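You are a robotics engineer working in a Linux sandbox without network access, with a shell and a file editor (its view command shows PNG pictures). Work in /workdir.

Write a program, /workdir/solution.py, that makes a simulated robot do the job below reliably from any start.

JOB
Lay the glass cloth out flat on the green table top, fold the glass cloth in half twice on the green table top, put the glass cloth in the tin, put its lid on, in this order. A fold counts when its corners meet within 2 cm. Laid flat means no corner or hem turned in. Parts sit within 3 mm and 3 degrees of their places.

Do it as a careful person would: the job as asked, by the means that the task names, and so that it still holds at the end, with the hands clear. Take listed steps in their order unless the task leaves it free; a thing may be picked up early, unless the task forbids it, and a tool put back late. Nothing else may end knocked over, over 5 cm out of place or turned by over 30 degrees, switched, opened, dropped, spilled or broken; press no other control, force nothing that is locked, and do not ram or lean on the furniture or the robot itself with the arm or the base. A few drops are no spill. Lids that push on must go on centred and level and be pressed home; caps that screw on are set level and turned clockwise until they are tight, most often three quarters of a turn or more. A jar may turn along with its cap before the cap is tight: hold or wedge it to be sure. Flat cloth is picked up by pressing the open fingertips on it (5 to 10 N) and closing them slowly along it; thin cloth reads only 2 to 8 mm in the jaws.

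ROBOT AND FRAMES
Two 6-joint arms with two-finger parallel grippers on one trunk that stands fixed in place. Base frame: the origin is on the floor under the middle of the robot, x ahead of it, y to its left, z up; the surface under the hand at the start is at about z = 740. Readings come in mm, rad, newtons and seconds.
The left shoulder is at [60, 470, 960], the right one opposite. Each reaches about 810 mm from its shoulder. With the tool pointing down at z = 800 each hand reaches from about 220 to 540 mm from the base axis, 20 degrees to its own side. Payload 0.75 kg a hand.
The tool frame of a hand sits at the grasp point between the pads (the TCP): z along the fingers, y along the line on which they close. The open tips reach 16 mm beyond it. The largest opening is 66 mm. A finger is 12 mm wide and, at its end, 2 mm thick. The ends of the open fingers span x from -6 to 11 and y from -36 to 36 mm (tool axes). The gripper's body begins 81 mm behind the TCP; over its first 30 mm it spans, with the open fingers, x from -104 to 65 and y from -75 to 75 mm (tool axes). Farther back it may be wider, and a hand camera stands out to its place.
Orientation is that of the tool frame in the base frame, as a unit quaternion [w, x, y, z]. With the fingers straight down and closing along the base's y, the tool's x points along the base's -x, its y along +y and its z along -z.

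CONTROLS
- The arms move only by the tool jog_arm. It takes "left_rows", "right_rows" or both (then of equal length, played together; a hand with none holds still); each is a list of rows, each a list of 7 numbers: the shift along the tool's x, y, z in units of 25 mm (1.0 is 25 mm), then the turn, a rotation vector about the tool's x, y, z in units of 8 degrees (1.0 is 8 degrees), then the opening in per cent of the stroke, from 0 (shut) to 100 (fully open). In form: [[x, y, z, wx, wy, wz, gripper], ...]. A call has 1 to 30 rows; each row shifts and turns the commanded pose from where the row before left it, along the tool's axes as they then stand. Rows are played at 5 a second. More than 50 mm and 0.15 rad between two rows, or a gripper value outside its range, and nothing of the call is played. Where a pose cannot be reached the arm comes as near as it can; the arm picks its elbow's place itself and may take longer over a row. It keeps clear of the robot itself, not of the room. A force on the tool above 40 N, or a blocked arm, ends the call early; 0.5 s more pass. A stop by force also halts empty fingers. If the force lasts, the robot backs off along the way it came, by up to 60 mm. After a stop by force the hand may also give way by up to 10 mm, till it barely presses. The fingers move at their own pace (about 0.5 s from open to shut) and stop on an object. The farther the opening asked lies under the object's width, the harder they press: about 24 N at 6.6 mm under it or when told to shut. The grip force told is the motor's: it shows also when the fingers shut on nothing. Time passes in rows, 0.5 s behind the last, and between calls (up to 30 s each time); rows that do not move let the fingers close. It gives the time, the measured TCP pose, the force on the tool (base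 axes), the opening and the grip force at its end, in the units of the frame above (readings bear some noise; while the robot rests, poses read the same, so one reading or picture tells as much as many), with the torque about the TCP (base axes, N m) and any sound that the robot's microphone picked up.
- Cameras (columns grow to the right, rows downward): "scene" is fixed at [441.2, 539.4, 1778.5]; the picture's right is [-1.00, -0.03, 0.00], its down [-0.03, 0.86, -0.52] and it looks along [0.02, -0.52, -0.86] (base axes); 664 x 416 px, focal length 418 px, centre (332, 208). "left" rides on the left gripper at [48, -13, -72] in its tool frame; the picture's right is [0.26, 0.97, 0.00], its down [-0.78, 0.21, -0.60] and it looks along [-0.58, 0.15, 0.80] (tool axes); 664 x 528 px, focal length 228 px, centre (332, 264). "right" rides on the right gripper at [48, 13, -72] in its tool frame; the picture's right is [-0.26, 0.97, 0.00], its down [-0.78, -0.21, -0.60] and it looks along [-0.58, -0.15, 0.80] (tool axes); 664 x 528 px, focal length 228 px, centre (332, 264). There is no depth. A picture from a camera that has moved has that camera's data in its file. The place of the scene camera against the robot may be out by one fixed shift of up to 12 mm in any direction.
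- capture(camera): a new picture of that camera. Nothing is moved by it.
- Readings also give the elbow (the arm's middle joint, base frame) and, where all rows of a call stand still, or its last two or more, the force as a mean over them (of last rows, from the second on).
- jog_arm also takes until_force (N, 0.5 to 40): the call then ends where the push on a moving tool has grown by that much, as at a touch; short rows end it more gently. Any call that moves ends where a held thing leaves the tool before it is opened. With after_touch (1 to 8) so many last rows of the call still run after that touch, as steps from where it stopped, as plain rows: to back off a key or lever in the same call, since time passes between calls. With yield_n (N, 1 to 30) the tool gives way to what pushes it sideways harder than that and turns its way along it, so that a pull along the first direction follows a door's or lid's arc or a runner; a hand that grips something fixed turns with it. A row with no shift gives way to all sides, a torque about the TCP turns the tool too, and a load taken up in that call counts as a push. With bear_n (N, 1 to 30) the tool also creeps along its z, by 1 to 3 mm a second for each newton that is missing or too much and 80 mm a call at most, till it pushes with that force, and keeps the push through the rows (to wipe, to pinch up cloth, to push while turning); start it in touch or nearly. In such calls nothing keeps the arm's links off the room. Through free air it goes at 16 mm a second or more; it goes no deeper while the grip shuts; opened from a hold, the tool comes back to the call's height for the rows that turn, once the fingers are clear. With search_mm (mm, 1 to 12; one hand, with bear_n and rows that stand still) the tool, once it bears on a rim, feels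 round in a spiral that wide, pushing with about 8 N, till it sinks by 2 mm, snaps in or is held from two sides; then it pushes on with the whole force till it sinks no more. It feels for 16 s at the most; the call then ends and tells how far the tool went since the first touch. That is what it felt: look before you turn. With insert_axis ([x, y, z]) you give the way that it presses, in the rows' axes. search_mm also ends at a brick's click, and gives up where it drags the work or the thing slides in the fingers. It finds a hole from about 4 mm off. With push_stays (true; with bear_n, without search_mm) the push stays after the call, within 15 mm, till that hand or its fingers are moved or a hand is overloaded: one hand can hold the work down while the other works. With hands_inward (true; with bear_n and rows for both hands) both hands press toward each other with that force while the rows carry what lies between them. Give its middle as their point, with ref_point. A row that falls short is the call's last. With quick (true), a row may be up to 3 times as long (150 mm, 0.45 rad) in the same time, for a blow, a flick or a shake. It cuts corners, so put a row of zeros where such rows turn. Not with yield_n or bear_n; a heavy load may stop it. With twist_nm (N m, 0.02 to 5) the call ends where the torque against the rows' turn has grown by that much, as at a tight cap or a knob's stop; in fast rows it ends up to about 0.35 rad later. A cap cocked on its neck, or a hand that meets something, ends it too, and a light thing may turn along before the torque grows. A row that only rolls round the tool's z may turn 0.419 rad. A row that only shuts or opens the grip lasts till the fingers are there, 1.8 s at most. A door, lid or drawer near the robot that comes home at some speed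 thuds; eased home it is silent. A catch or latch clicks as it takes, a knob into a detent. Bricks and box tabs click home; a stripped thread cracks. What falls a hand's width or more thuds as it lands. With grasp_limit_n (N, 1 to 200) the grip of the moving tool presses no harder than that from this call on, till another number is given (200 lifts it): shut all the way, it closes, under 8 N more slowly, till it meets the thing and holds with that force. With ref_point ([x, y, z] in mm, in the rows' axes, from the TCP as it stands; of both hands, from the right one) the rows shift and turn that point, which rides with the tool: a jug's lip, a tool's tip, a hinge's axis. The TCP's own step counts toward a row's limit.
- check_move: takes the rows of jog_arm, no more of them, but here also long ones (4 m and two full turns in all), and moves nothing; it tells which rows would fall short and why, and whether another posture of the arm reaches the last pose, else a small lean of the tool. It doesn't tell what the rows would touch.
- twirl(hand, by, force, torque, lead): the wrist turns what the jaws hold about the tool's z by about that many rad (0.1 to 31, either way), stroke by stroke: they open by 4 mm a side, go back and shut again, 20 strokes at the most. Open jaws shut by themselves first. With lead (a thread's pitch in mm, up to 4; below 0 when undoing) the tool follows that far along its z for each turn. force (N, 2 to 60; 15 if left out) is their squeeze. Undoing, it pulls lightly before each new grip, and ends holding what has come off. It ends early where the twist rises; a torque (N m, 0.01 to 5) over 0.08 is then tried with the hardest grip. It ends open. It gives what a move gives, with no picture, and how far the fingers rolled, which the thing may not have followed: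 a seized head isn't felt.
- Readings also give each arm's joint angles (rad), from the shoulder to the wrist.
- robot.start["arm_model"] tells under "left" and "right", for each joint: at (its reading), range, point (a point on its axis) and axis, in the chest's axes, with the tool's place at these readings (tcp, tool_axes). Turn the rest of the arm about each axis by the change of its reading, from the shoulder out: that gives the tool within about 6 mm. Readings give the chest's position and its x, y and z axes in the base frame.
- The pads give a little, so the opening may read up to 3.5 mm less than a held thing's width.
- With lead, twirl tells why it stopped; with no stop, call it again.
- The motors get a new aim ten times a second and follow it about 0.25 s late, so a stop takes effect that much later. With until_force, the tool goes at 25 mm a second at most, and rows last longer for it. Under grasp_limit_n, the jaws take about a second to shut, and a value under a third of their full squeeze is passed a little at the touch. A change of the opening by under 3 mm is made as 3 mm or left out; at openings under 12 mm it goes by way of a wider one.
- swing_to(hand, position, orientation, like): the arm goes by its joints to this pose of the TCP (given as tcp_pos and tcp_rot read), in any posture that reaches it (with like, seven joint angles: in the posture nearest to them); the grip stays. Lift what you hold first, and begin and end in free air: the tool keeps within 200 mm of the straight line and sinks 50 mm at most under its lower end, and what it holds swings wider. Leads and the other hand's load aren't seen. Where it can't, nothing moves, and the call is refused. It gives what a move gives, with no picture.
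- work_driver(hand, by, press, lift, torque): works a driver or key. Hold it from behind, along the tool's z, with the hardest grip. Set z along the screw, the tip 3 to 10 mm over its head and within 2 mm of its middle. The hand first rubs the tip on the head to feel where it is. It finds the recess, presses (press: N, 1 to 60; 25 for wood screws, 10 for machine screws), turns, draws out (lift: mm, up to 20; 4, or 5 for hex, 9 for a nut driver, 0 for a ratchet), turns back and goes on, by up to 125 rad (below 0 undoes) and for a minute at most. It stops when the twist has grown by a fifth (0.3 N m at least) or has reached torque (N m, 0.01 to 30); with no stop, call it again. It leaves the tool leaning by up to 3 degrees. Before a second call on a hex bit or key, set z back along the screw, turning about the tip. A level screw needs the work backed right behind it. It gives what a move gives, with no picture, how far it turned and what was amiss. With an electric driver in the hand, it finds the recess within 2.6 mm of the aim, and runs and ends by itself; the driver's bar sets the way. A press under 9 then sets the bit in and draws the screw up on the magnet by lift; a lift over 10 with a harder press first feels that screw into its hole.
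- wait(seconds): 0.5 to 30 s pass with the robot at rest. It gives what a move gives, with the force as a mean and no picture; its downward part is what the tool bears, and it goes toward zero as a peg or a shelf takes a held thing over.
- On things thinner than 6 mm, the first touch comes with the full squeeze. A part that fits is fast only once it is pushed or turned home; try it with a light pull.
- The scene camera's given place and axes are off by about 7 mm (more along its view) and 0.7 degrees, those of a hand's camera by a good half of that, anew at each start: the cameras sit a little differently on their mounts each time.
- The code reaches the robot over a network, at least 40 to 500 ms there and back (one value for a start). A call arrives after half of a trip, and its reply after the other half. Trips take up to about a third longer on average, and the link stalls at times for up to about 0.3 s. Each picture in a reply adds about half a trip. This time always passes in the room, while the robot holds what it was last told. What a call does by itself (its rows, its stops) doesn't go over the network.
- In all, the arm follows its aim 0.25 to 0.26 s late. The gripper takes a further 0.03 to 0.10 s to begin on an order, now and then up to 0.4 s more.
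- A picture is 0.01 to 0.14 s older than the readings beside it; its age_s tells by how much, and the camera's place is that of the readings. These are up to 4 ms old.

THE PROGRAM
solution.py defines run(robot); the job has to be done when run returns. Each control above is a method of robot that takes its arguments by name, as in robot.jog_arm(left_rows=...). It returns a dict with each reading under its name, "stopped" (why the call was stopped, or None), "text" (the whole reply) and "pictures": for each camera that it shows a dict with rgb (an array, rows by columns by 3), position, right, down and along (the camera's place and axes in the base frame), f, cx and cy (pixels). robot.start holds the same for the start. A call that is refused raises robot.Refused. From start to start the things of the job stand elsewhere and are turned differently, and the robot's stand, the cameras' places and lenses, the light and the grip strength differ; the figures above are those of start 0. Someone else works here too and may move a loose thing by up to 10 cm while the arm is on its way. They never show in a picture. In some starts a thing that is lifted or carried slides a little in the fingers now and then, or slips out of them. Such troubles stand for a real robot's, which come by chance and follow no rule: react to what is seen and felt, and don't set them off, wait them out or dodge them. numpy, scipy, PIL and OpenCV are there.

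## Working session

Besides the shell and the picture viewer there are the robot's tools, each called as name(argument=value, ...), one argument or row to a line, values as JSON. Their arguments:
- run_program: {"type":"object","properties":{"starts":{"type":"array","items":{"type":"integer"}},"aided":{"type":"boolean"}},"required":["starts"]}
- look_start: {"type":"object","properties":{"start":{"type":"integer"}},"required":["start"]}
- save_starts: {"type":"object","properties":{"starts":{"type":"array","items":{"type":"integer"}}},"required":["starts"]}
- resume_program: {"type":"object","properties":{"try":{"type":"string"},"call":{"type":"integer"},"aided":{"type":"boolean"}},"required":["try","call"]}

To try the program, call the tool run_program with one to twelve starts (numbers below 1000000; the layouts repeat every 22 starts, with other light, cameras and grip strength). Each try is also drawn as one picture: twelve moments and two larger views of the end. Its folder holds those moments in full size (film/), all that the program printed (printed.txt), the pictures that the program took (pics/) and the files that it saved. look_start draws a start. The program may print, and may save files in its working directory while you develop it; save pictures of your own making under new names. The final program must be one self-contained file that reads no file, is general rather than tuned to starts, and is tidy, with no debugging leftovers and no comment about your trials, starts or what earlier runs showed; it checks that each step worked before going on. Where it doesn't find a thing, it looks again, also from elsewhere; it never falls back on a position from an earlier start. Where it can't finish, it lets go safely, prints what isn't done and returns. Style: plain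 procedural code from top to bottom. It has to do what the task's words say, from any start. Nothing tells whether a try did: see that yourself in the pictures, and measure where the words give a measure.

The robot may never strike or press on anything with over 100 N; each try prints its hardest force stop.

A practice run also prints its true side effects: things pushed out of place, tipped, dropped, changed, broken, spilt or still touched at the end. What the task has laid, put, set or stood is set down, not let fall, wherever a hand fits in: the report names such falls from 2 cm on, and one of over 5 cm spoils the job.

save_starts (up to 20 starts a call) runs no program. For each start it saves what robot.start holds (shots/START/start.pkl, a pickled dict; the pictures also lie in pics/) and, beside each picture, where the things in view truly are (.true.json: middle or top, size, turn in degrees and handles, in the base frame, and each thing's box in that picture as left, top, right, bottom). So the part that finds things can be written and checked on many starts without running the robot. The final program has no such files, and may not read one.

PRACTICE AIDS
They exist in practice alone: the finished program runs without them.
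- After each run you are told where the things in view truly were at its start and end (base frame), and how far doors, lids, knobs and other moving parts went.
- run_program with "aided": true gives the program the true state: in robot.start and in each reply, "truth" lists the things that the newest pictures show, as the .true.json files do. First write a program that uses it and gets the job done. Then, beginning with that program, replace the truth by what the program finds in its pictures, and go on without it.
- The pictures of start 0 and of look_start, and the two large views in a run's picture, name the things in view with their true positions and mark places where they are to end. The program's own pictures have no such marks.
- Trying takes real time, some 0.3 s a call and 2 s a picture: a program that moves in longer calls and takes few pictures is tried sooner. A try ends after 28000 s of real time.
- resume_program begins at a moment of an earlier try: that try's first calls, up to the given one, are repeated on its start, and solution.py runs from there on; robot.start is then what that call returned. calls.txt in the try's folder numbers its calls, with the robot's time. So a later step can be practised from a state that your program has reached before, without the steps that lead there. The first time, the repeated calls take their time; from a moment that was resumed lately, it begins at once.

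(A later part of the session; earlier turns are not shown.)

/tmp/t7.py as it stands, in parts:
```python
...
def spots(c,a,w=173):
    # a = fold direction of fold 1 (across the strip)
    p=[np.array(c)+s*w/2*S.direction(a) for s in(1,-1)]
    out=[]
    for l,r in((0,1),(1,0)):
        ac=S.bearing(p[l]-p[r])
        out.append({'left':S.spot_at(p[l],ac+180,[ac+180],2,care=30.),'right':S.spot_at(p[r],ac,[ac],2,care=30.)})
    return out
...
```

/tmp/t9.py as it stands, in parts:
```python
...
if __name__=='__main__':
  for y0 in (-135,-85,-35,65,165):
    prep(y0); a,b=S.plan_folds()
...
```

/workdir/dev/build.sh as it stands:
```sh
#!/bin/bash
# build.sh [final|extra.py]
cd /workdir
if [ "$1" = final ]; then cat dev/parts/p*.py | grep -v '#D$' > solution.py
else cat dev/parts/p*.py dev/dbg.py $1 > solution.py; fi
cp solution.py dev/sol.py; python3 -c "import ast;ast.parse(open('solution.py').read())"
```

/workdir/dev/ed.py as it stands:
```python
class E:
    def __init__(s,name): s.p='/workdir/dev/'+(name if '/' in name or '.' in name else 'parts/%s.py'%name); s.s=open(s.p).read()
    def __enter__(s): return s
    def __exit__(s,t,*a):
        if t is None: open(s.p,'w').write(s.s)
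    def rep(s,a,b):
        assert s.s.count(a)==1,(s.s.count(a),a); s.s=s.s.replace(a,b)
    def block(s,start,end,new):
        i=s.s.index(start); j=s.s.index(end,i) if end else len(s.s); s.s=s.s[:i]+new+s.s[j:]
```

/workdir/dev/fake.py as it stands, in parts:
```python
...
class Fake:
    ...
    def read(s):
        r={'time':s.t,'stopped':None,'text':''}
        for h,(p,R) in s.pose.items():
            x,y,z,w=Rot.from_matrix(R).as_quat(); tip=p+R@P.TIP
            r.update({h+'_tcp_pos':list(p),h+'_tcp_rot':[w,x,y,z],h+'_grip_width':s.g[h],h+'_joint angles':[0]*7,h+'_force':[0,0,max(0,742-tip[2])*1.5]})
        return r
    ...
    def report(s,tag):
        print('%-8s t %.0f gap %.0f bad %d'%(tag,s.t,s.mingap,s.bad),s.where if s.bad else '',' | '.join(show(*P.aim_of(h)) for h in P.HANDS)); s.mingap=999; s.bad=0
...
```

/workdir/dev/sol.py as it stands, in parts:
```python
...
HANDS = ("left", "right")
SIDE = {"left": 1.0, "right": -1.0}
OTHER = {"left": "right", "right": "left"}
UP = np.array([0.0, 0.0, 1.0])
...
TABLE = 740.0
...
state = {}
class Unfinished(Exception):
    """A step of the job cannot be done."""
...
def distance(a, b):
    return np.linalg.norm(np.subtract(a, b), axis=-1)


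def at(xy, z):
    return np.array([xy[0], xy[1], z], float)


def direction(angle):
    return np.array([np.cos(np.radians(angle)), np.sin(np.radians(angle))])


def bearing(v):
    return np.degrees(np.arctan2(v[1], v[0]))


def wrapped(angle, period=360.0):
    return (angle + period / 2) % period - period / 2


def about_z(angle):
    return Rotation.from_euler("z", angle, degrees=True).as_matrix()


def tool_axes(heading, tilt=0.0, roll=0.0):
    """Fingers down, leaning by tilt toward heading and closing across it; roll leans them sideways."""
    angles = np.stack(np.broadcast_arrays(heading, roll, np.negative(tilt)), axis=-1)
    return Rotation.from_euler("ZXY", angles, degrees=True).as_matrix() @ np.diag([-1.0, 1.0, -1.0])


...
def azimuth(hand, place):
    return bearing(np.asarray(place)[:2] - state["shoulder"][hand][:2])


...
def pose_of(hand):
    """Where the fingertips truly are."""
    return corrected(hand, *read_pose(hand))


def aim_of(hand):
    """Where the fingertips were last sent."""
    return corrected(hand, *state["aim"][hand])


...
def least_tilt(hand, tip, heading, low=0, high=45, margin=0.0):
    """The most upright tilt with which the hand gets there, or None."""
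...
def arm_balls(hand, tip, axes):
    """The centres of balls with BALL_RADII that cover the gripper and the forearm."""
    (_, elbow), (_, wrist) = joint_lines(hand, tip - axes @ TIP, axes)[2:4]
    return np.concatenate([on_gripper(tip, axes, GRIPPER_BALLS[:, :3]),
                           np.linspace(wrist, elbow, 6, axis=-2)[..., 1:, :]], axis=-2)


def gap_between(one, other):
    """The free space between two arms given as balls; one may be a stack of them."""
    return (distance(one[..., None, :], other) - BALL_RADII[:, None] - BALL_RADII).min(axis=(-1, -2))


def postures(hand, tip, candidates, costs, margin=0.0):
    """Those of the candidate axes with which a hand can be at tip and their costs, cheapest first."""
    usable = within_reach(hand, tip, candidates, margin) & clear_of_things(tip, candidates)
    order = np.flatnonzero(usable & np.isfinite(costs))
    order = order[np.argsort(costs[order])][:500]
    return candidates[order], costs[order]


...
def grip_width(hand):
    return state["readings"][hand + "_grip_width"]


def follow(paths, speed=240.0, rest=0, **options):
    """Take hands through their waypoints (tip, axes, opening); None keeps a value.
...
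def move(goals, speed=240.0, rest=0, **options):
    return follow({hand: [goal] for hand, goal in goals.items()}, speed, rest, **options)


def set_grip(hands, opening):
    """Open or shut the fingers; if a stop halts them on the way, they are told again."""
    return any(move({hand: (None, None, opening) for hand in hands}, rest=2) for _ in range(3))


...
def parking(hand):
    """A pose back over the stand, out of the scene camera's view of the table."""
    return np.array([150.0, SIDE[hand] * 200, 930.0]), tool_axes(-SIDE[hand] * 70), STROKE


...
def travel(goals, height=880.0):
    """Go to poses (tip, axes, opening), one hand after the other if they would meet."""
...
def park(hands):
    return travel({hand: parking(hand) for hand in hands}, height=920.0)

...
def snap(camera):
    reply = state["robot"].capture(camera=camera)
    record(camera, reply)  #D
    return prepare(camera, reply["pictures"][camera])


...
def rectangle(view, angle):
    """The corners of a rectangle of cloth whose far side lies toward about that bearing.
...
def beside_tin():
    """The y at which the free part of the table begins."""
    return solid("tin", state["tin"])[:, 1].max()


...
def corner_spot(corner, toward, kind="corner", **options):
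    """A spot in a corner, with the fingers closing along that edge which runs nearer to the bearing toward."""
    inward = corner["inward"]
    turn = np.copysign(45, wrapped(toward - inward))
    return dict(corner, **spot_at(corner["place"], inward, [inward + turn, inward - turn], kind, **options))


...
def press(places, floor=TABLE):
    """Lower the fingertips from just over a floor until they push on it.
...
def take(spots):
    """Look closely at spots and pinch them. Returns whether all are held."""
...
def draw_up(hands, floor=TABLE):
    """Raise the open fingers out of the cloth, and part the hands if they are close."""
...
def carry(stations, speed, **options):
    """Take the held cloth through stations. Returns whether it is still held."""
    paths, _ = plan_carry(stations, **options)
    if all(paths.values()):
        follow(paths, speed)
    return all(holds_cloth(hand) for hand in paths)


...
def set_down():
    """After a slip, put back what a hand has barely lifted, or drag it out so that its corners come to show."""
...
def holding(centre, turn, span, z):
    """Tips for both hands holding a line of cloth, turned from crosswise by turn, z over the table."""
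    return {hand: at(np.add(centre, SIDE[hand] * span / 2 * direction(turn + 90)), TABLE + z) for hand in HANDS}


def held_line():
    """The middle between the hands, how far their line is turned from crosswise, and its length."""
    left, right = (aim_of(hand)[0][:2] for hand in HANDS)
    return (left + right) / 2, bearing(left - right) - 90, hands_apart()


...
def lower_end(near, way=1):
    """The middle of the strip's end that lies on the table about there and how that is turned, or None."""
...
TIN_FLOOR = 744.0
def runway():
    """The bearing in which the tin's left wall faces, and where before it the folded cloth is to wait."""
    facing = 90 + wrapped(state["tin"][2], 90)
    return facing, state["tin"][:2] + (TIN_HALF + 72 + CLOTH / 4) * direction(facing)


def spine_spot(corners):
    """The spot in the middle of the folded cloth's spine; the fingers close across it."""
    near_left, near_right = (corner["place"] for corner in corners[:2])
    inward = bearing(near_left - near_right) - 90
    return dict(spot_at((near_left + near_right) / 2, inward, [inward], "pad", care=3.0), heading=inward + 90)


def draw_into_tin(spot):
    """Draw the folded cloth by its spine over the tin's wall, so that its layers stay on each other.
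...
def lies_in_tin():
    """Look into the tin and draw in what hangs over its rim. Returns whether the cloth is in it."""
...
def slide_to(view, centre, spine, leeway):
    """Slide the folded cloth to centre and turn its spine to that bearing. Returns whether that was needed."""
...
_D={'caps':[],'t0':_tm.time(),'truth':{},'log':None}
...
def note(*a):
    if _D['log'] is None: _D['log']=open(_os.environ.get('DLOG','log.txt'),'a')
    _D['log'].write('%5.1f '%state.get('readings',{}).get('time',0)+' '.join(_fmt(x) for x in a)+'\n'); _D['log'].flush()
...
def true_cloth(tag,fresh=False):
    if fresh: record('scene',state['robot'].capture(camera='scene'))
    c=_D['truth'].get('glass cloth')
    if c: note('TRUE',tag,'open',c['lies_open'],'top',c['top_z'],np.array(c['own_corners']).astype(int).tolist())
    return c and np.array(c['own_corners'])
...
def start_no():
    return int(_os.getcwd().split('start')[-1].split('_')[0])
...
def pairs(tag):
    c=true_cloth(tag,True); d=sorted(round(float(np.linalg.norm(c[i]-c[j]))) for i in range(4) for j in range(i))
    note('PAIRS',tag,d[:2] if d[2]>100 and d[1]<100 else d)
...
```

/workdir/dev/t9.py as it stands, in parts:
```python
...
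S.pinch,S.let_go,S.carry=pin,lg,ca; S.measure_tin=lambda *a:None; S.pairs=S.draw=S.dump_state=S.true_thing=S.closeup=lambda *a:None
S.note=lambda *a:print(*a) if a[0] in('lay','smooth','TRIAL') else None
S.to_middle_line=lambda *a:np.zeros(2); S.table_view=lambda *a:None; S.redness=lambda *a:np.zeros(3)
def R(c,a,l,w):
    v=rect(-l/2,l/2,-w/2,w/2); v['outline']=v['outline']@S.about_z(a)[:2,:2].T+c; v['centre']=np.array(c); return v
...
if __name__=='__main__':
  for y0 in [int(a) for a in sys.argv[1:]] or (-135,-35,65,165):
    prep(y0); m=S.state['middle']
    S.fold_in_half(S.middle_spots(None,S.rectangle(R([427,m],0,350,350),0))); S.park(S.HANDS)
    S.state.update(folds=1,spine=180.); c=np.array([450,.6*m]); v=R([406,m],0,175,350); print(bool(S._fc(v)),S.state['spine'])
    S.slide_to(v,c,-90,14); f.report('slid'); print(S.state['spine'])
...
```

View /workdir/view/low.png

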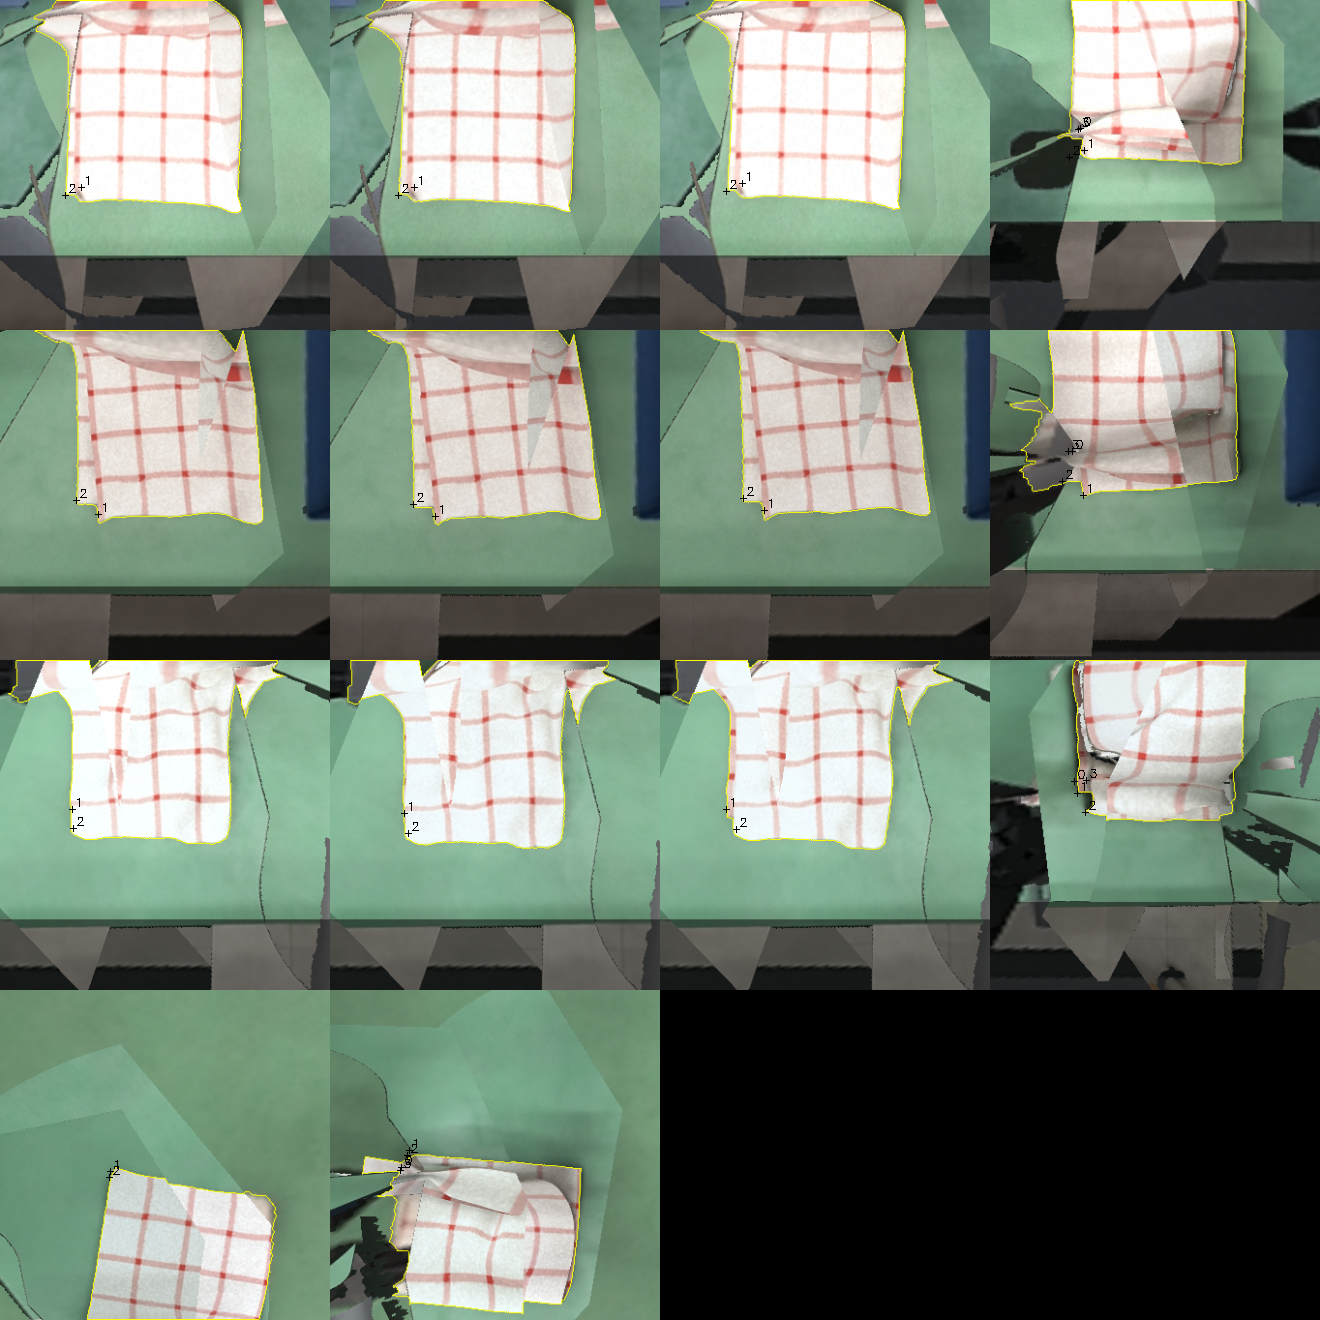

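```bash
cd /workdir; cat > dev/f1.py <<'EOF'
import re,sys,glob,numpy as np
def P(l): return np.array(re.findall(r'\((-?\d+) (-?\d+) (-?\d+)\)',l),float)
for run in sys.argv[1:]:
  for d in sorted(glob.glob('/workdir/runs/%s_start*'%run),key=lambda d:int(d.split('start')[-1])):
    L=[l for l in open(d+'/log.txt') if ' . ' not in l[:12]]
    for i,l in enumerate(L):
        if re.match(r'\s*[\d.]+ ends ',l):
            seg=[]
            for m in L[i+1:]:
                seg.append(m)
                if 'ROUND' in m: break
            g=[m for m in seg if ' grips ' in m]
            if not g or not any('TRUE survey' in m for m in seg): continue
            a=P([m for m in L[:i] if 'TRUE survey' in m][-1]); b=P([m for m in seg if 'TRUE survey' in m][-1]); fl=[m for m in L[:i] if 'flat?' in m][-1]
            out=[]
            for side in (1,-1):
                ids=sorted(np.argsort(-side*a[:,1])[:2],key=lambda k:a[k,0]); n,f=ids   # near -> top, far -> bottom
                dd=b[n]-b[f]; out.append('z0 %2d %2d -> dx %3d dout %3d z %2d %2d |%2d|'%(a[n,2]-741,a[f,2]-741,dd[0],side*dd[1],b[n,2]-741,b[f,2]-741,np.linalg.norm(dd)))
            print(d[-11:].replace('_start',':').replace('s/','').lstrip('/'),l.split()[0],'L',out[0],'R',out[1],g[0].split('grips')[1].strip(),re.findall(r'\[([^\]]*)\]',fl)[1])
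EOF
python3 dev/f1.py 040 041 042
```

```text
040:0 384.0 L z0  9  0 -> dx   7 dout  -2 z  0  2 | 7| R z0 13  3 -> dx  -7 dout  -5 z  0  6 |10| (2.30 2.30) 339.5 6.3 8.2 3.2 8.3Traceback (most recent call last):
  File "/workdir/dev/f1.py", line 19, in <module>
    print(d[-11:].replace('_start',':').replace('s/','').lstrip('/'),l.split()[0],'L',out[0],'R',out[1],g[0].split('grips')[1].strip(),re.findall(r'\[([^\]]*)\]',fl)[1])
                                                                                                                                       ~~~~~~~~~~~~~~~~~~~~~~~~~~~~~~^^^
IndexError: list index out of range
```

```bash
cd /workdir; sed -i "s/re.findall(r'\\\\\[(\[^\\\\\]\]\*)\\\\\]',fl)\[1\]/(re.findall(r'\\\\[([^\\\\]]*)\\\\]',fl)+['',''])[1]/" dev/f1.py; tail -1 dev/f1.py; python3 dev/f1.py 040 041 042
```

```text
            print(d[-11:].replace('_start',':').replace('s/','').lstrip('/'),l.split()[0],'L',out[0],'R',out[1],g[0].split('grips')[1].strip(),(re.findall(r'\[([^\]]*)\]',fl)+['',''])[1])
040:0 384.0 L z0  9  0 -> dx   7 dout  -2 z  0  2 | 7| R z0 13  3 -> dx  -7 dout  -5 z  0  6 |10| (2.30 2.30) 339.5 6.3 8.2 3.2 8.3
040:0 429.4 L z0  2  0 -> dx   4 dout   9 z  7  6 | 9| R z0  0  6 -> dx   2 dout  -5 z  6  0 | 8| (4.2 4.6) 134.0 
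040:1 165.1 L z0  0  8 -> dx  -1 dout   1 z  0 11 |11| R z0  5  0 -> dx  -8 dout   7 z  0  3 |11| (2.30 2.30) 344.6 2.95 2.98 1.39 3.9
040:1 229.6 L z0  0 11 -> dx  50 dout -40 z  0  0 |64| R z0  0  3 -> dx  62 dout 143 z  7  0 |156| (2.30 3.6) 137.7 
040:2 343.6 L z0  6  1 -> dx  -2 dout   4 z  0  3 | 5| R z0 15  0 -> dx  -3 dout   0 z  0  3 | 4| (2.40 2.40) 337.2 2.83 9.5 1.90 7.0
040:2 401.7 L z0  0  3 -> dx  22 dout -10 z  0  0 |24| R z0  0  3 -> dx   9 dout  17 z  0  3 |19| (3.8 4.3) 130.8 
040:3 151.3 L z0 -2  1 -> dx   3 dout  -1 z 11 15 | 5| R z0 19  4 -> dx  -8 dout   6 z  0  3 |10| (2.30 2.00) 334.7 9.0 9.9 3.2 8.5
040:4 197.7 L z0  0  6 -> dx  -5 dout  -1 z  8 19 |12| R z0  0  2 -> dx  -3 dout   7 z  2  4 | 7| (2.40 2.40) 336.1 6.8 5.0 4.9 1.23
040:4 263.2 L z0  8 19 -> dx   8 dout  -3 z  0  3 | 9| R z0  2  4 -> dx  24 dout  28 z  1  6 |37| (4.2 5.2) 138.6 
040:5 321.0 L z0  5  0 -> dx  -6 dout  -2 z  0  2 | 6| R z0  9  0 -> dx  -6 dout  10 z  0  1 |11| (2.30 2.30) 337.5 3.8 3.3 6.8 3.4
040:5 379.5 L z0  0  2 -> dx  15 dout  -5 z  3  0 |16| R z0  0  1 -> dx  17 dout  25 z  0  0 |30| (4.6 4.6) 139.7 
040:9 232.4 L z0  4  1 -> dx  -1 dout   0 z  1  3 | 2| R z0 11  0 -> dx   0 dout   0 z  0  1 | 1| (2.40 2.40) 333.4 2.26 4.4 4.2 6.1
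040:9 291.0 L z0  1  3 -> dx  41 dout  97 z 13  0 |106| R z0  0  1 -> dx  -3 dout -59 z  0  3 |59| (6.0 2.40) 128.8 
040:10 166.3 L z0  0  2 -> dx -14 dout  -2 z 13 22 |16| R z0  0  0 -> dx -15 dout   9 z  0  0 |17| (2.60 1.90) 344.0 8.3 0.41 2.53 7.2
040:10 220.0 L z0 13 22 -> dx -15 dout -102 z  3  1 |103| R z0  0  0 -> dx  50 dout 147 z  0  0 |155| (8.1 4.1) 141.4 
040:13 127.0 L z0  0  0 -> dx  -3 dout   2 z  0  1 | 3| R z0 10  5 -> dx  -5 dout   0 z  0  9 |10| (2.40 2.40) 334.1 6.2 4.2 1.49 7.4
040:13 187.6 L z0  0  1 -> dx  16 dout  12 z  9  3 |20| R z0  0  9 -> dx  14 dout -17 z  9  0 |23| (4.6 3.5) 132.9 
040:18 191.8 L z0  0  0 -> dx   0 dout   6 z  0  2 | 6| R z0  5  3 -> dx  -4 dout  -2 z  0 14 |14| (2.20 2.20) 336.6 2.98 5.8 2.18 3.3
040:18 238.9 L z0  0  2 -> dx  -3 dout  73 z 10  0 |73| R z0  0 14 -> dx  47 dout -79 z  4  0 |92| (2.90 1.90) 142.2 
041:0 264.1 L z0  0  0 -> dx   1 dout   7 z  2  4 | 7| R z0  2  7 -> dx   2 dout   3 z  8 16 | 8| (2.30 2.70) 340.3 2.75 3.3 5.9 1.78
041:1 170.6 L z0  5  7 -> dx   2 dout   2 z  0 10 |10| R z0  8  5 -> dx  -5 dout   2 z  4 16 |13| (2.30 2.30) 342.1 5.2 8.4 0.92 5.6
041:1 415.1 L z0 10  0 -> dx -31 dout  13 z  0  2 |33| R z0  2 12 -> dx   7 dout  24 z 11 11 |25| (4.6 4.6) 151.0 
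041:2 517.7 L z0 17  0 -> dx  -7 dout -28 z  0  2 |28| R z0  0 12 -> dx   7 dout  10 z  9 16 |14| (2.40 2.40) 340.2 14.4 6.2 13.0 9.1
041:3 108.8 L z0  0  1 -> dx  -6 dout   0 z 10 12 | 6| R z0  1  4 -> dx  -2 dout  -1 z  0  6 | 6| (2.90 2.30) 333.8 2.55 2.04 2.98 5.5
041:3 408.6 L z0 10  6 -> dx -50 dout -178 z  0  0 |184| R z0  6  0 -> dx  -7 dout -156 z  7 16 |156| (9.3 9.6) 119.8 
041:4 417.2 L z0  2  0 -> dx   1 dout   4 z  0  2 | 4| R z0  0  0 -> dx   1 dout   9 z  5  4 | 9| (2.40 2.40) 334.5 6.0 3.8 7.8 4.8
041:5 298.6 L z0  0  0 -> dx  -1 dout  18 z  2  4 |18| R z0  0  4 -> dx   3 dout   6 z  3  4 | 6| (2.30 2.30) 344.3 2.97 -0.12 7.9 6.7
041:7 112.2 L z0  4  1 -> dx  -3 dout   2 z  0  5 | 6| R z0  7  6 -> dx   0 dout  -2 z  0  7 | 7| (2.30 2.30) 340.4 2.82 2.02 4.1 7.9
041:7 419.6 L z0  6  1 -> dx -13 dout   7 z  0  2 |14| R z0  0  7 -> dx  15 dout  39 z  0 10 |42| (4.6 4.3) 130.6 
041:9 204.2 L z0  0  0 -> dx   1 dout  11 z  8  8 |11| R z0  2  8 -> dx   3 dout  -3 z  0  9 | 9| (2.40 2.60) 336.9 3.2 5.9 0.51 5.7
041:9 398.4 L z0  7  7 -> dx -13 dout -20 z  9 11 |23| R z0  0  9 -> dx   4 dout  -5 z  5  0 | 8| (4.1 4.8) 122.2 
041:10 398.0 L z0  4  0 -> dx  -1 dout  -2 z  0  1 | 2| R z0 10  0 -> dx -15 dout   7 z  8  4 |17| (2.20 3.0) 344.3 2.11 4.7 6.1 9.7
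041:13 351.0 L z0  1  3 -> dx   4 dout   5 z  0  8 |10| R z0 11 11 -> dx  -4 dout -20 z  0 14 |24| (2.40 2.70) 336.0 6.7 13.6 7.4 7.0
041:16 483.1 L z0  0 11 -> dx  -5 dout   1 z 14 25 |12| R z0  5  0 -> dx   1 dout   9 z  0  0 | 9| (2.20 2.90) 330.4 -0.33 2.93 7.6 9.8
041:18 234.2 L z0 13  0 -> dx  -1 dout   2 z  0  6 | 6| R z0  7  5 -> dx   8 dout  -2 z  0  9 |12| (2.20 2.20) 342.8 -0.93 6.6 4.4 4.0
042:0 172.7 L z0  4  0 -> dx  -1 dout   3 z  0  1 | 3| R z0 11  4 -> dx   0 dout  -3 z  0  8 | 8| (2.30 2.30) 339.8 4.2 7.4 -1.87 3.1
042:1 215.6 L z0  2  1 -> dx  -1 dout   7 z  1  4 | 7| R z0  0  2 -> dx -18 dout -19 z 16 26 |28| (2.30 2.30) 342.3 -0.26 12.0 4.0 9.9
042:1 412.6 L z0  0  5 -> dx  -3 dout  -3 z  3  5 | 4| R z0  6 14 -> dx  -2 dout  11 z  0 20 |22| (2.30 2.30) 334.7 4.5 3.2 9.7 -1.62
042:2 410.3 L z0 -3 10 -> dx -27 dout   4 z  0 10 |29| R z0 16  0 -> dx -28 dout   3 z  0  0 |28| (2.40 2.40) 338.4 1.13 4.3 4.7 3.6
042:3 159.7 L z0  0  0 -> dx  -2 dout   5 z  2  3 | 5| R z0  9  9 -> dx   1 dout   3 z  0 17 |17| (2.30 2.30) 337.2 1.80 8.3 7.8 3.1
042:3 482.8 L z0  9  0 -> dx  -1 dout   4 z  3  5 | 4| R z0  0  0 -> dx  -2 dout  -2 z  5  6 | 3| (2.30 2.30) 336.6 -0.01 6.9 1.30 4.3
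042:4 248.1 L z0  4  9 -> dx   3 dout   9 z  0 11 |14| R z0  2  2 -> dx  -1 dout   0 z  7  8 | 1| (2.80 2.40) 338.0 7.8 2.29 7.6 8.1
042:5 217.2 L z0  3  0 -> dx  -2 dout   2 z  0  0 | 2| R z0 10  6 -> dx -11 dout  -3 z  3 25 |24| (2.30 2.50) 341.0 8.3 7.8 -0.21 4.3
042:5 488.4 L z0  9  0 -> dx  12 dout  13 z  0  2 |17| R z0  8 17 -> dx   1 dout   8 z  3 23 |21| (2.30 2.30) 342.3 5.2 -2.30 10.0 8.6
042:6 127.3 L z0  0  0 -> dx -22 dout  -2 z 19 24 |22| R z0  1  3 -> dx  -5 dout  -1 z  7  9 | 5| (2.50 1.90) 336.8 2.82 3.7 0.67 6.6
042:7 185.8 L z0  2  0 -> dx  -1 dout   0 z  2  4 | 2| R z0  8 10 -> dx  -6 dout   4 z  3 11 |10| (2.60 2.30) 340.7 2.20 3.6 4.6 3.2
042:9 246.6 L z0  3  0 -> dx  -5 dout -10 z  0  2 |11| R z0 11 11 -> dx -20 dout   7 z  0 11 |23| (1.90 2.20) 341.0 2.40 2.93 6.9 7.2
042:9 423.9 L z0  6  1 -> dx  -6 dout  -2 z  0  3 | 7| R z0  0  0 -> dx  -3 dout   6 z  4  4 | 6| (2.40 2.40) 334.8 6.1 7.2 8.1 1.38
042:10 185.5 L z0  0  2 -> dx  -1 dout   1 z  4  9 | 5| R z0  4 11 -> dx  -1 dout   5 z  0 14 |14| (2.20 2.20) 338.8 6.9 -0.23 4.3 8.1
042:10 606.9 L z0  4  8 -> dx  -2 dout   2 z  3 12 | 9| R z0  2  0 -> dx   7 dout   5 z  0 15 |17| (2.20 2.20) 343.0 7.4 2.39 14.1 4.4
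042:13 122.7 L z0  3  0 -> dx   0 dout  -2 z  0  2 | 2| R z0 10  5 -> dx   0 dout   2 z  0 11 |11| (2.70 2.60) 342.4 3.1 2.21 3.8 7.9
042:13 482.6 L z0 17  0 -> dx -34 dout  21 z  0  1 |39| R z0 13  6 -> dx   1 dout -20 z  0  4 |20| (7.7 2.40) 335.8 7.0 5.8 3.5 6.5
```

```bash
cd /workdir
PYTHONPATH=dev python3 - <<'EOF'
from ed import E
with E('p5') as e:
    e.block('def slide(','def plan_carry','''def plan_slide(hand, start, pivot, shift, turn, floor):
    """The most upright poses in which a hand turns what it presses at start about pivot and shifts it, or None."""
    shares, ways = np.linspace(0, 1, 7), []
    tips = [at(pivot + share ** 2 * shift + about_z(share * turn)[:2, :2] @ (start - pivot), floor) for share in shares]
    for facing in (0.5, 0.7, 0.3, 0.9):
        headings = azimuth(hand, tips[int(6 * facing)]) + (shares - facing) * turn
        tilts = [least_tilt(hand, tip, heading, margin=8) for tip, heading in zip(tips, headings)]
        if None not in tilts:
            ways.append((max(tilts), list(zip(tips, tool_axes(headings, tilts)))))
    return min(ways, key=lambda way: way[0])[1] if ways else None


def slide(choices, pivot, shift, floor=TABLE):
    """Press the open fingertips on the cloth, then turn it about pivot and shift it on the floor.

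    Of the choices (places by hand, turn) the first that the hands can follow is taken.
    """
    for starts, turn in choices:
        ways = {hand: plan_slide(hand, start, pivot, shift, turn, floor) for hand, start in starts.items()}
        if not all(ways.values()) or len(ways) == 2 and min(
                gap_between(arm_balls("left", *left), arm_balls("right", *right))
                for left, right in zip(ways["left"], ways["right"])) < 20:
            continue
        note("slide", starts, turn)  #D
        goals = {hand: (way[0][0] + 90 * UP, way[0][1], 60) for hand, way in ways.items()}
        travel({hand: goals.get(hand, parking(hand)) for hand in HANDS})
        move({hand: (at(start, floor + 24), None, None) for hand, start in starts.items()}, speed=100, rest=3)
        press(starts, floor + 4)
        follow({hand: [(tip + aim_of(hand)[0] - way[0][0], axes, None) for tip, axes in way]
                for hand, way in ways.items()}, speed=70, rest=1)
        draw_up(starts, floor)
        state["spine"] += turn
        return
    raise Unfinished("the cloth is out of reach")


def either_hand(place, turn=0.0):
    """The choices for sliding the cloth with one hand, the nearer hand first."""
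    return [({hand: place}, turn) for hand in sorted(HANDS, key=lambda hand: -SIDE[hand] * place[1])]


''')
    e.rep('''    slide(on_cloth, [420.0, max(state["middle"], beside_tin() + 245)] - view["centre"], turn)''','''    slide(either_hand(on_cloth, turn), on_cloth, [420.0, max(state["middle"], beside_tin() + 245)] - view["centre"])''')
    e.rep('''        ways[hand] = postures(hand, tips[hand], tool_axes(heading, tilt), costs, 12)''','''        roll = spot["dip"] * spot["edges"][0] @ direction(heading + 90)
        ways[hand] = postures(hand, tips[hand], tool_axes(heading, tilt, roll), costs, 12)''')
    e.block('# By what is pinched','\n\ndef survey','''# By what is pinched: its layers, the opening, how far inside the edge the outer fingertip and the
# fingers' middle come down at least, and by how many degrees the outer finger dips.
PINCHES = {"corner": (1, 32.0, -3.0, 9.0, 0.0), "top": (2, 32.0, 9.0, 14.0, 0.0), "sheet": (1, 43.0, 0.0, 12.0, 0.0),
           "strip": (2, 38.0, -7.0, 12.0, 6.0), "pad": (4, 42.0, -10.0, 0.0, 0.0)}
''')
    e.rep('layers, opening, margin, inset = PINCHES[kind]','layers, opening, margin, inset, dip = PINCHES[kind]')
    e.rep('margin=margin, inset=inset)','margin=margin, inset=inset, dip=dip)')
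with E('p7') as e:
    e.rep('slide(tin[:2] + pull / 2 * outward, -pull * outward, floor=TIN_FLOOR)','slide(either_hand(tin[:2] + pull / 2 * outward), tin[:2], -pull * outward, TIN_FLOOR)')
with E('p6') as e:
    e.block('def end_spots','def lower_end','''def turn_strip(view):
    """Turn the strip, pressing on both its halves, until it points at the robot. Returns where its centre goes."""
    goal = np.array([445.0, max(0.0, beside_tin() + 130) + 0.3 * min(state["middle"], 0)])
    choices = []
    for reach in (125, 105, 85):
        for spine in (-90, 90) if goal[1] < 60 else (90, -90):
            turn, far = wrapped(spine - state["spine"]), "right" if spine < 0 else "left"
            outward = direction(-turn)
            if abs(turn) < 120:
                choices.append(({far: view["centre"] + reach * outward, OTHER[far]: view["centre"] - 125 * outward}, turn))
    slide(choices, view["centre"], goal - view["centre"])
    return goal


def end_spots(corners):
    """The spots at which the hands take the strip's near end; the fingers close along the strip.

    Where the layers are not joined, the fingers go farther in, so as to catch both.
    """
    near, far = (corners[0], corners[3]), (corners[1], corners[2])
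    if near[0]["place"][0] > far[0]["place"][0]:
        near, far = far, near
    joined, free = (corner_spot(corner, bearing(far[0]["place"] - near[0]["place"]), "strip", care=5.0) for corner in near)
    hand = "left" if free["place"][1] > joined["place"][1] else "right"
    return {hand: dict(free, inset=17.0), OTHER[hand]: joined}


''')
    e.rep('''    corners = rectangle(view, state["spine"] + 180)
''','''    if state["folds"] == 1:
        _, (length, width), angle = cv2.minAreaRect(view["outline"].astype(np.float32))
        state["spine"] += wrapped(angle + 90 * (length > width) - state["spine"], 180)
    corners = rectangle(view, state["spine"] + 180)
''')
with E('p9') as e:
    e.block('def slide_to','def lay_fold_and_stow','')
    e.block('            if not slide_to(view, centre, facing','        elif flat and','''            turn = wrapped(facing + 180 - state["spine"])
            if distance(view["centre"], centre) > 30 or abs(turn) > 12:
                slide(either_hand(view["centre"], turn), view["centre"], centre - view["centre"])
            elif draw_into_tin(spine_spot(folded)) and lies_in_tin():
                return
        elif folded:
            if abs(wrapped(state["spine"] - 90, 180)) > 20:
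                centre = turn_strip(view)
            elif fold_again(end_spots(folded)):
                centre = view["centre"] - [65, 0]
                state.update(folds=2, spine=state.get("g", 0.0))
''')
EOF
cat > dev/x22.py <<'EOF'
_run,_fc=run,folded_corners
_G={'n':0}
def folded_corners(view):
    r=_fc(view); c=true_cloth('chk'); k=2 if state['folds']==1 else 3
    d=sorted(float(np.linalg.norm((c[i]-c[j])[:k])) for i in range(4) for j in range(i))
    worst=d[1] if state['folds']==1 else d[5]; note('JUDGE',state['folds'],bool(r),worst)
    if worst>(19 if state['folds']==1 else 25): return None
    if not r:
        r=rectangle(view,state['spine']+180)
        if r: state['spine']=bearing(r[0]['place']-r[1]['place'])+90
    return r
def ends(tag,near,hand):
    c=true_cloth(tag,True); far=[i for i in range(4) if i not in near]
    tip=pose_of(hand)[0]; m=[1,SIDE[hand],1]
    note('ENDS',tag,(c[near[0]]-tip)*m,(c[near[1]]-tip)*m,'hp',distance(*c[near]),'lp',distance(*c[far]),'low',c[far[0]],c[far[1]],'g',[grip_width(h) for h in (hand,OTHER[hand])])
    return c,distance(*c[far])
def fold_again(spots):
    mode,rel=_G['plan'][_G['n']%len(_G['plan'])]; _G['n']+=1
    oh=max(spots,key=lambda h:spots[h]['inset']); spots={h:spots[h] for h in HANDS}
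    c=true_cloth('before',True); near=list(np.argsort(c[:,0])[:2]); E=lambda t:ends(t,near,oh); E('before')
    note('TRIAL',mode,rel,oh)
    if not take(spots): return False
    middle,lie,span=held_line(); E('taken'); [snap(h) for h in HANDS]
    held=carry([holding(middle+15*direction(lie),lie,span,70)],80,upright=False)
    E('lifted'); [snap(h) for h in HANDS]
    edge,y=state['top'][0,0],middle[1]
    if mode=='S':
        way=[(middle[0]+100,210),(middle[0]+130,365)]
        for k in range(2):
            held=held and carry([holding([x,y],0,span,z) for x,z in way+[(edge-36,365),(edge-36,250),(edge+110,205),(520,150)]],170,upright=False)
            _,low=E('out'); seen=held and lower_end(np.array([310.,y]))
            if not held or low<16: break
            way=[(420,250),(330,365)]
        apex,sgn,bey=np.array([520.,y]),1,15; state['g']=0.
    else:
        held=held and carry([holding([x,y],0,span,z) for x,z in ((310,120),(300,160))],120,upright=False)
        E('out'); seen=held and lower_end(np.array([520.,y]),-1)
        apex,sgn,bey=np.array([300.,y]),-1,4; state['g']=180.
    if not seen: set_down(); return True
    end,lie=seen; end=end+sgn*bey*direction(lie)-2.5*SIDE[oh]*direction(lie+90)
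    st=[holding(end+s*(apex-end),(1-s)*lie,span,z) for s,z in ((.75,150),(.5,125),(.25,80),(.1,45),(.02,26))]
    carry(st,100,upright=False); move({h:(None,None,None) for h in HANDS},rest=2); E('near')
    goal=holding(end,lie,span,17); miss=np.mean([st[-1][h]-pose_of(h)[0] for h in HANDS],axis=0)*[1,1,0]
    move({h:(goal[h]+miss,None,None) for h in HANDS},speed=50,rest=2)
    pairs('LAID'); E('laid'); note('AIM',end,lie,span,miss,[pose_of(h)[0]-goal[h] for h in HANDS]); [snap(h) for h in HANDS]
    tips={h:aim_of(h)[0] for h in HANDS}; out=at(-sgn*direction(lie),0)
    move({h:(at(tips[h],TABLE+11),None,None) for h in HANDS},speed=60); set_grip(HANDS,32)
    pairs('OPENED'); E('opened')
    if rel=='sweep':
        move({h:(at(tips[h]+40*out,TABLE+15),None,None) for h in HANDS},speed=60); draw_up(HANDS); pairs('SWEPT'); E('swept')
    else:
        move({h:(at(tips[h],TABLE+60),None,None) for h in HANDS},speed=100); pairs('UP'); E('up'); [snap(h) for h in HANDS]
        draw_up(HANDS)
    return True
PLANS=[('S','up'),('G','up'),('S','up'),('G','sweep')]
STARTS=[0,1,2,3,4,5,7,9,10,13,6,16]
def run(robot):
    k=STARTS.index(start_no()); _D['limit']=520; _G['plan']=[PLANS[k%4],PLANS[(k+1)%4]]
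    _run(robot)
EOF
dev/build.sh dev/x22.py
python3 - <<'EOF'
s=open('/workdir/dev/t9.py').read()
i=s.index("    S.state.update(folds=1")
s=s[:i]+'''    S.state.update(folds=1,spine=180.); v=R([400,m],0,175,350); print(bool(S._fc(v)),S.state['spine'])
    c=S.turn_strip(v); f.report('slid'); print(S.state['spine'],c)
    for plan in (('S','up'),('G','sweep')):
        S._G['plan']=[plan]; S.park(S.HANDS)
        S.fold_again(S.end_spots(S._fc(R(c,0,350,175)))); f.report('done')
    for sp,dx in ((0.,-65),(180.,0)):
        S.park(S.HANDS); S.state.update(folds=2,spine=sp); v=R(c+[dx,0],0,175,175); p=S._fc(v); fa,ce=S.runway(); S.slide(S.either_hand(v['centre'],S.wrapped(fa+180-sp)),v['centre'],ce-v['centre']); f.report('padslid')
'''
s=s.replace("'smooth','TRIAL'","'slide','TRIAL'").replace("(-135,-35,65,165)","(-135,-85,-35,65,165)")
open('/workdir/dev/t9.py','w').write(s)
EOF
cd /tmp; python3 /workdir/dev/t9.py | cut -c1-220
```

```text
== -135
pinch    t 14 gap 47 bad 0  (427 75 754) hd -90 tl -0 ro 0 | (427 -251 754) hd 90 tl -0 ro 0
end      t 23 gap 43 bad 0  (320 75 751) hd -90 tl 5 ro 35 | (320 -251 751) hd 90 tl -10 ro -35
True 180.0
slide {'right': array([ 400., -213.]), 'left': array([400.,  37.])} 90.0
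slid     t 45 gap 23 bad 0  (317 -22 830) hd -15 tl -0 ro 0 | (565 -30 830) hd 48 tl 30 ro 0
270.0 [445.  -26.4]
TRIAL S up left
pinch    t 67 gap 18 bad 4 ('right', array([ 280.1, -105. ,  736. ]), np.False_) (304 44 754) hd 90 tl -16 ro -6 | (299 -102 754) hd -90 tl -20 ro 6
done     t 88 gap 38 bad 0  (309 87 830) hd 95 tl -20 ro 0 | (321 -138 830) hd -85 tl -20 ro 0
TRIAL G sweep left
pinch    t 110 gap 36 bad 4 ('right', array([ 280.1, -105. ,  736. ]), np.False_) (304 44 754) hd 90 tl -16 ro -6 | (299 -102 754) hd -90 tl -20 ro 6
done     t 124 gap 38 bad 0  (540 88 830) hd 95 tl -20 ro 0 | (552 -137 830) hd -85 tl -20 ro 0
slide {'right': array([380. , -26.4])} -90.0
padslid  t 143 gap 79 bad 0  (150 200 930) hd -70 tl -0 ro 0 | (407 -213 830) hd 6 tl -0 ro 0
slide {'right': array([445. , -26.4])} 90.0
padslid  t 159 gap 128 bad 0  (150 200 930) hd -70 tl -0 ro 0 | (406 -213 830) hd 92 tl -0 ro 0
== -85
pinch    t 14 gap 48 bad 0  (427 121 754) hd -90 tl -0 ro 0 | (427 -205 754) hd 90 tl -0 ro 0
end      t 22 gap 48 bad 0  (320 121 751) hd -90 tl 5 ro 35 | (320 -205 751) hd 90 tl -5 ro -35
True 180.0
slide {'right': array([ 400., -167.]), 'left': array([400.,  83.])} 90.0
slid     t 44 gap 18 bad 0  (317 -9 830) hd -13 tl -0 ro 0 | (565 -17 830) hd 49 tl 33 ro 0
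270.0 [445.  -12.6]
TRIAL S up left
pinch    t 66 gap 22 bad 0  (304 58 754) hd 90 tl -16 ro -6 | (299 -88 754) hd -90 tl -20 ro 6
done     t 87 gap 38 bad 0  (309 101 830) hd 95 tl -20 ro 0 | (321 -125 830) hd -85 tl -20 ro 0
TRIAL G sweep left
pinch    t 109 gap 36 bad 0  (304 58 754) hd 90 tl -16 ro -6 | (299 -88 754) hd -90 tl -20 ro 6
done     t 123 gap 38 bad 0  (540 102 830) hd 95 tl -20 ro 0 | (552 -124 830) hd -85 tl -20 ro 0
slide {'right': array([380. , -12.6])} -90.0
padslid  t 141 gap 73 bad 0  (150 200 930) hd -70 tl -0 ro 0 | (407 -163 830) hd 7 tl -0 ro 0
slide {'right': array([445. , -12.6])} 90.0
padslid  t 157 gap 125 bad 0  (150 200 930) hd -70 tl -0 ro 0 | (406 -164 830) hd 93 tl -0 ro 0
== -35
pinch    t 13 gap 48 bad 0  (427 163 754) hd -90 tl -0 ro 0 | (427 -163 754) hd 90 tl -0 ro 0
end      t 22 gap 48 bad 0  (320 163 751) hd -90 tl 0 ro 35 | (320 -163 751) hd 90 tl 0 ro -35
True 180.0Traceback (most recent call last):
  File "/workdir/dev/t9.py", line 33, in <module>
    c=S.turn_strip(v); f.report('slid'); print(S.state['spine'],c)
  File "/workdir/dev/sol.py", line 1574, in turn_strip
    slide(choices, view["centre"], goal - view["centre"])
    ~~~~~^^^^^^^^^^^^^^^^^^^^^^^^^^^^^^^^^^^^^^^^^^^^^^^^
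  File "/workdir/dev/sol.py", line 1238, in slide
    raise Unfinished("the cloth is out of reach")
sol.Unfinished: the cloth is out of reach
```

```bash
cd /workdir; PYTHONPATH=dev python3 - <<'EOF'
from ed import E
with E('p1') as e:
    e.rep('import cv2\n','from itertools import product\n\nimport cv2\n')
with E('p5') as e:
    e.block('def plan_slide(','        note("slide"','''def ways_to_slide(hand, start, pivot, shift, turn, floor):
    """The ways (tips, axes, cost) in which a hand can turn what it presses at start about pivot and shift it."""
    shares = np.linspace(0, 1, 7)
    tips = np.array([at(pivot + share ** 2 * shift + about_z(share * turn)[:2, :2] @ (start - pivot), floor)
                     for share in shares])
    for askew in range(-60, 61, 20):
        headings = azimuth(hand, tips[3]) + askew + (shares - 0.5) * turn
        tilts = [least_tilt(hand, tip, heading, margin=8) for tip, heading in zip(tips, headings)]
        if None not in tilts:
            yield tips, tool_axes(headings, tilts), max(tilts) + 0.1 * abs(askew)


def plan_slide(starts, *motion):
    """The cheapest ways by hand in which the hands slide the cloth without touching each other, or None."""
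    pairings = product(*(ways_to_slide(hand, start, *motion) for hand, start in starts.items()))
    for ways in sorted(pairings, key=lambda ways: sum(cost for *_, cost in ways)):
        balls = [arm_balls(hand, *way[:2]) for hand, way in zip(starts, ways)]
        if len(balls) == 1 or min(map(gap_between, *balls)) > 28:
            return {hand: list(zip(*way[:2])) for hand, way in zip(starts, ways)}
    return None


def slide(choices, pivot, shift, floor=TABLE):
    """Press the open fingertips on the cloth, then turn it about pivot and shift it on the floor.

    Of the choices (places by hand, turn) the first that the hands can follow is taken.
    """
    for starts, turn in choices:
        ways = plan_slide(starts, pivot, shift, turn, floor)
        if not ways:
            continue
''')
EOF
dev/build.sh dev/x22.py; cd /tmp; python3 /workdir/dev/t9.py | grep -v "^end\|padslid" | cut -c1-200
```

```text
== -135
pinch    t 14 gap 47 bad 0  (427 75 754) hd -90 tl -0 ro 0 | (427 -251 754) hd 90 tl -0 ro 0
True 180.0Traceback (most recent call last):
  File "/workdir/dev/t9.py", line 33, in <module>
    c=S.turn_strip(v); f.report('slid'); print(S.state['spine'],c)
  File "/workdir/dev/sol.py", line 1584, in turn_strip
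    slide(choices, view["centre"], goal - view["centre"])
    ~~~~~^^^^^^^^^^^^^^^^^^^^^^^^^^^^^^^^^^^^^^^^^^^^^^^^
  File "/workdir/dev/sol.py", line 1235, in slide
    ways = plan_slide(starts, pivot, shift, turn, floor)
  File "/workdir/dev/sol.py", line 1223, in plan_slide
    balls = [arm_balls(hand, *way[:2]) for hand, way in zip(starts, ways)]
             ~~~~~~~~~^^^^^^^^^^^^^^^^
  File "/workdir/dev/sol.py", line 213, in arm_balls
    return np.concatenate([on_gripper(tip, axes, GRIPPER_BALLS[:, :3]),
                           ~~~~~~~~~~^^^^^^^^^^^^^^^^^^^^^^^^^^^^^^^^^
  File "/workdir/dev/sol.py", line 181, in on_gripper
    return tip + (points - TIP) @ np.swapaxes(axes, -1, -2)
           ~~~~^~~~~~~~~~~~~~~~~~~~~~~~~~~~~~~~~~~~~~~~~~~~
ValueError: operands could not be broadcast together with shapes (7,3) (7,14,3) 
```

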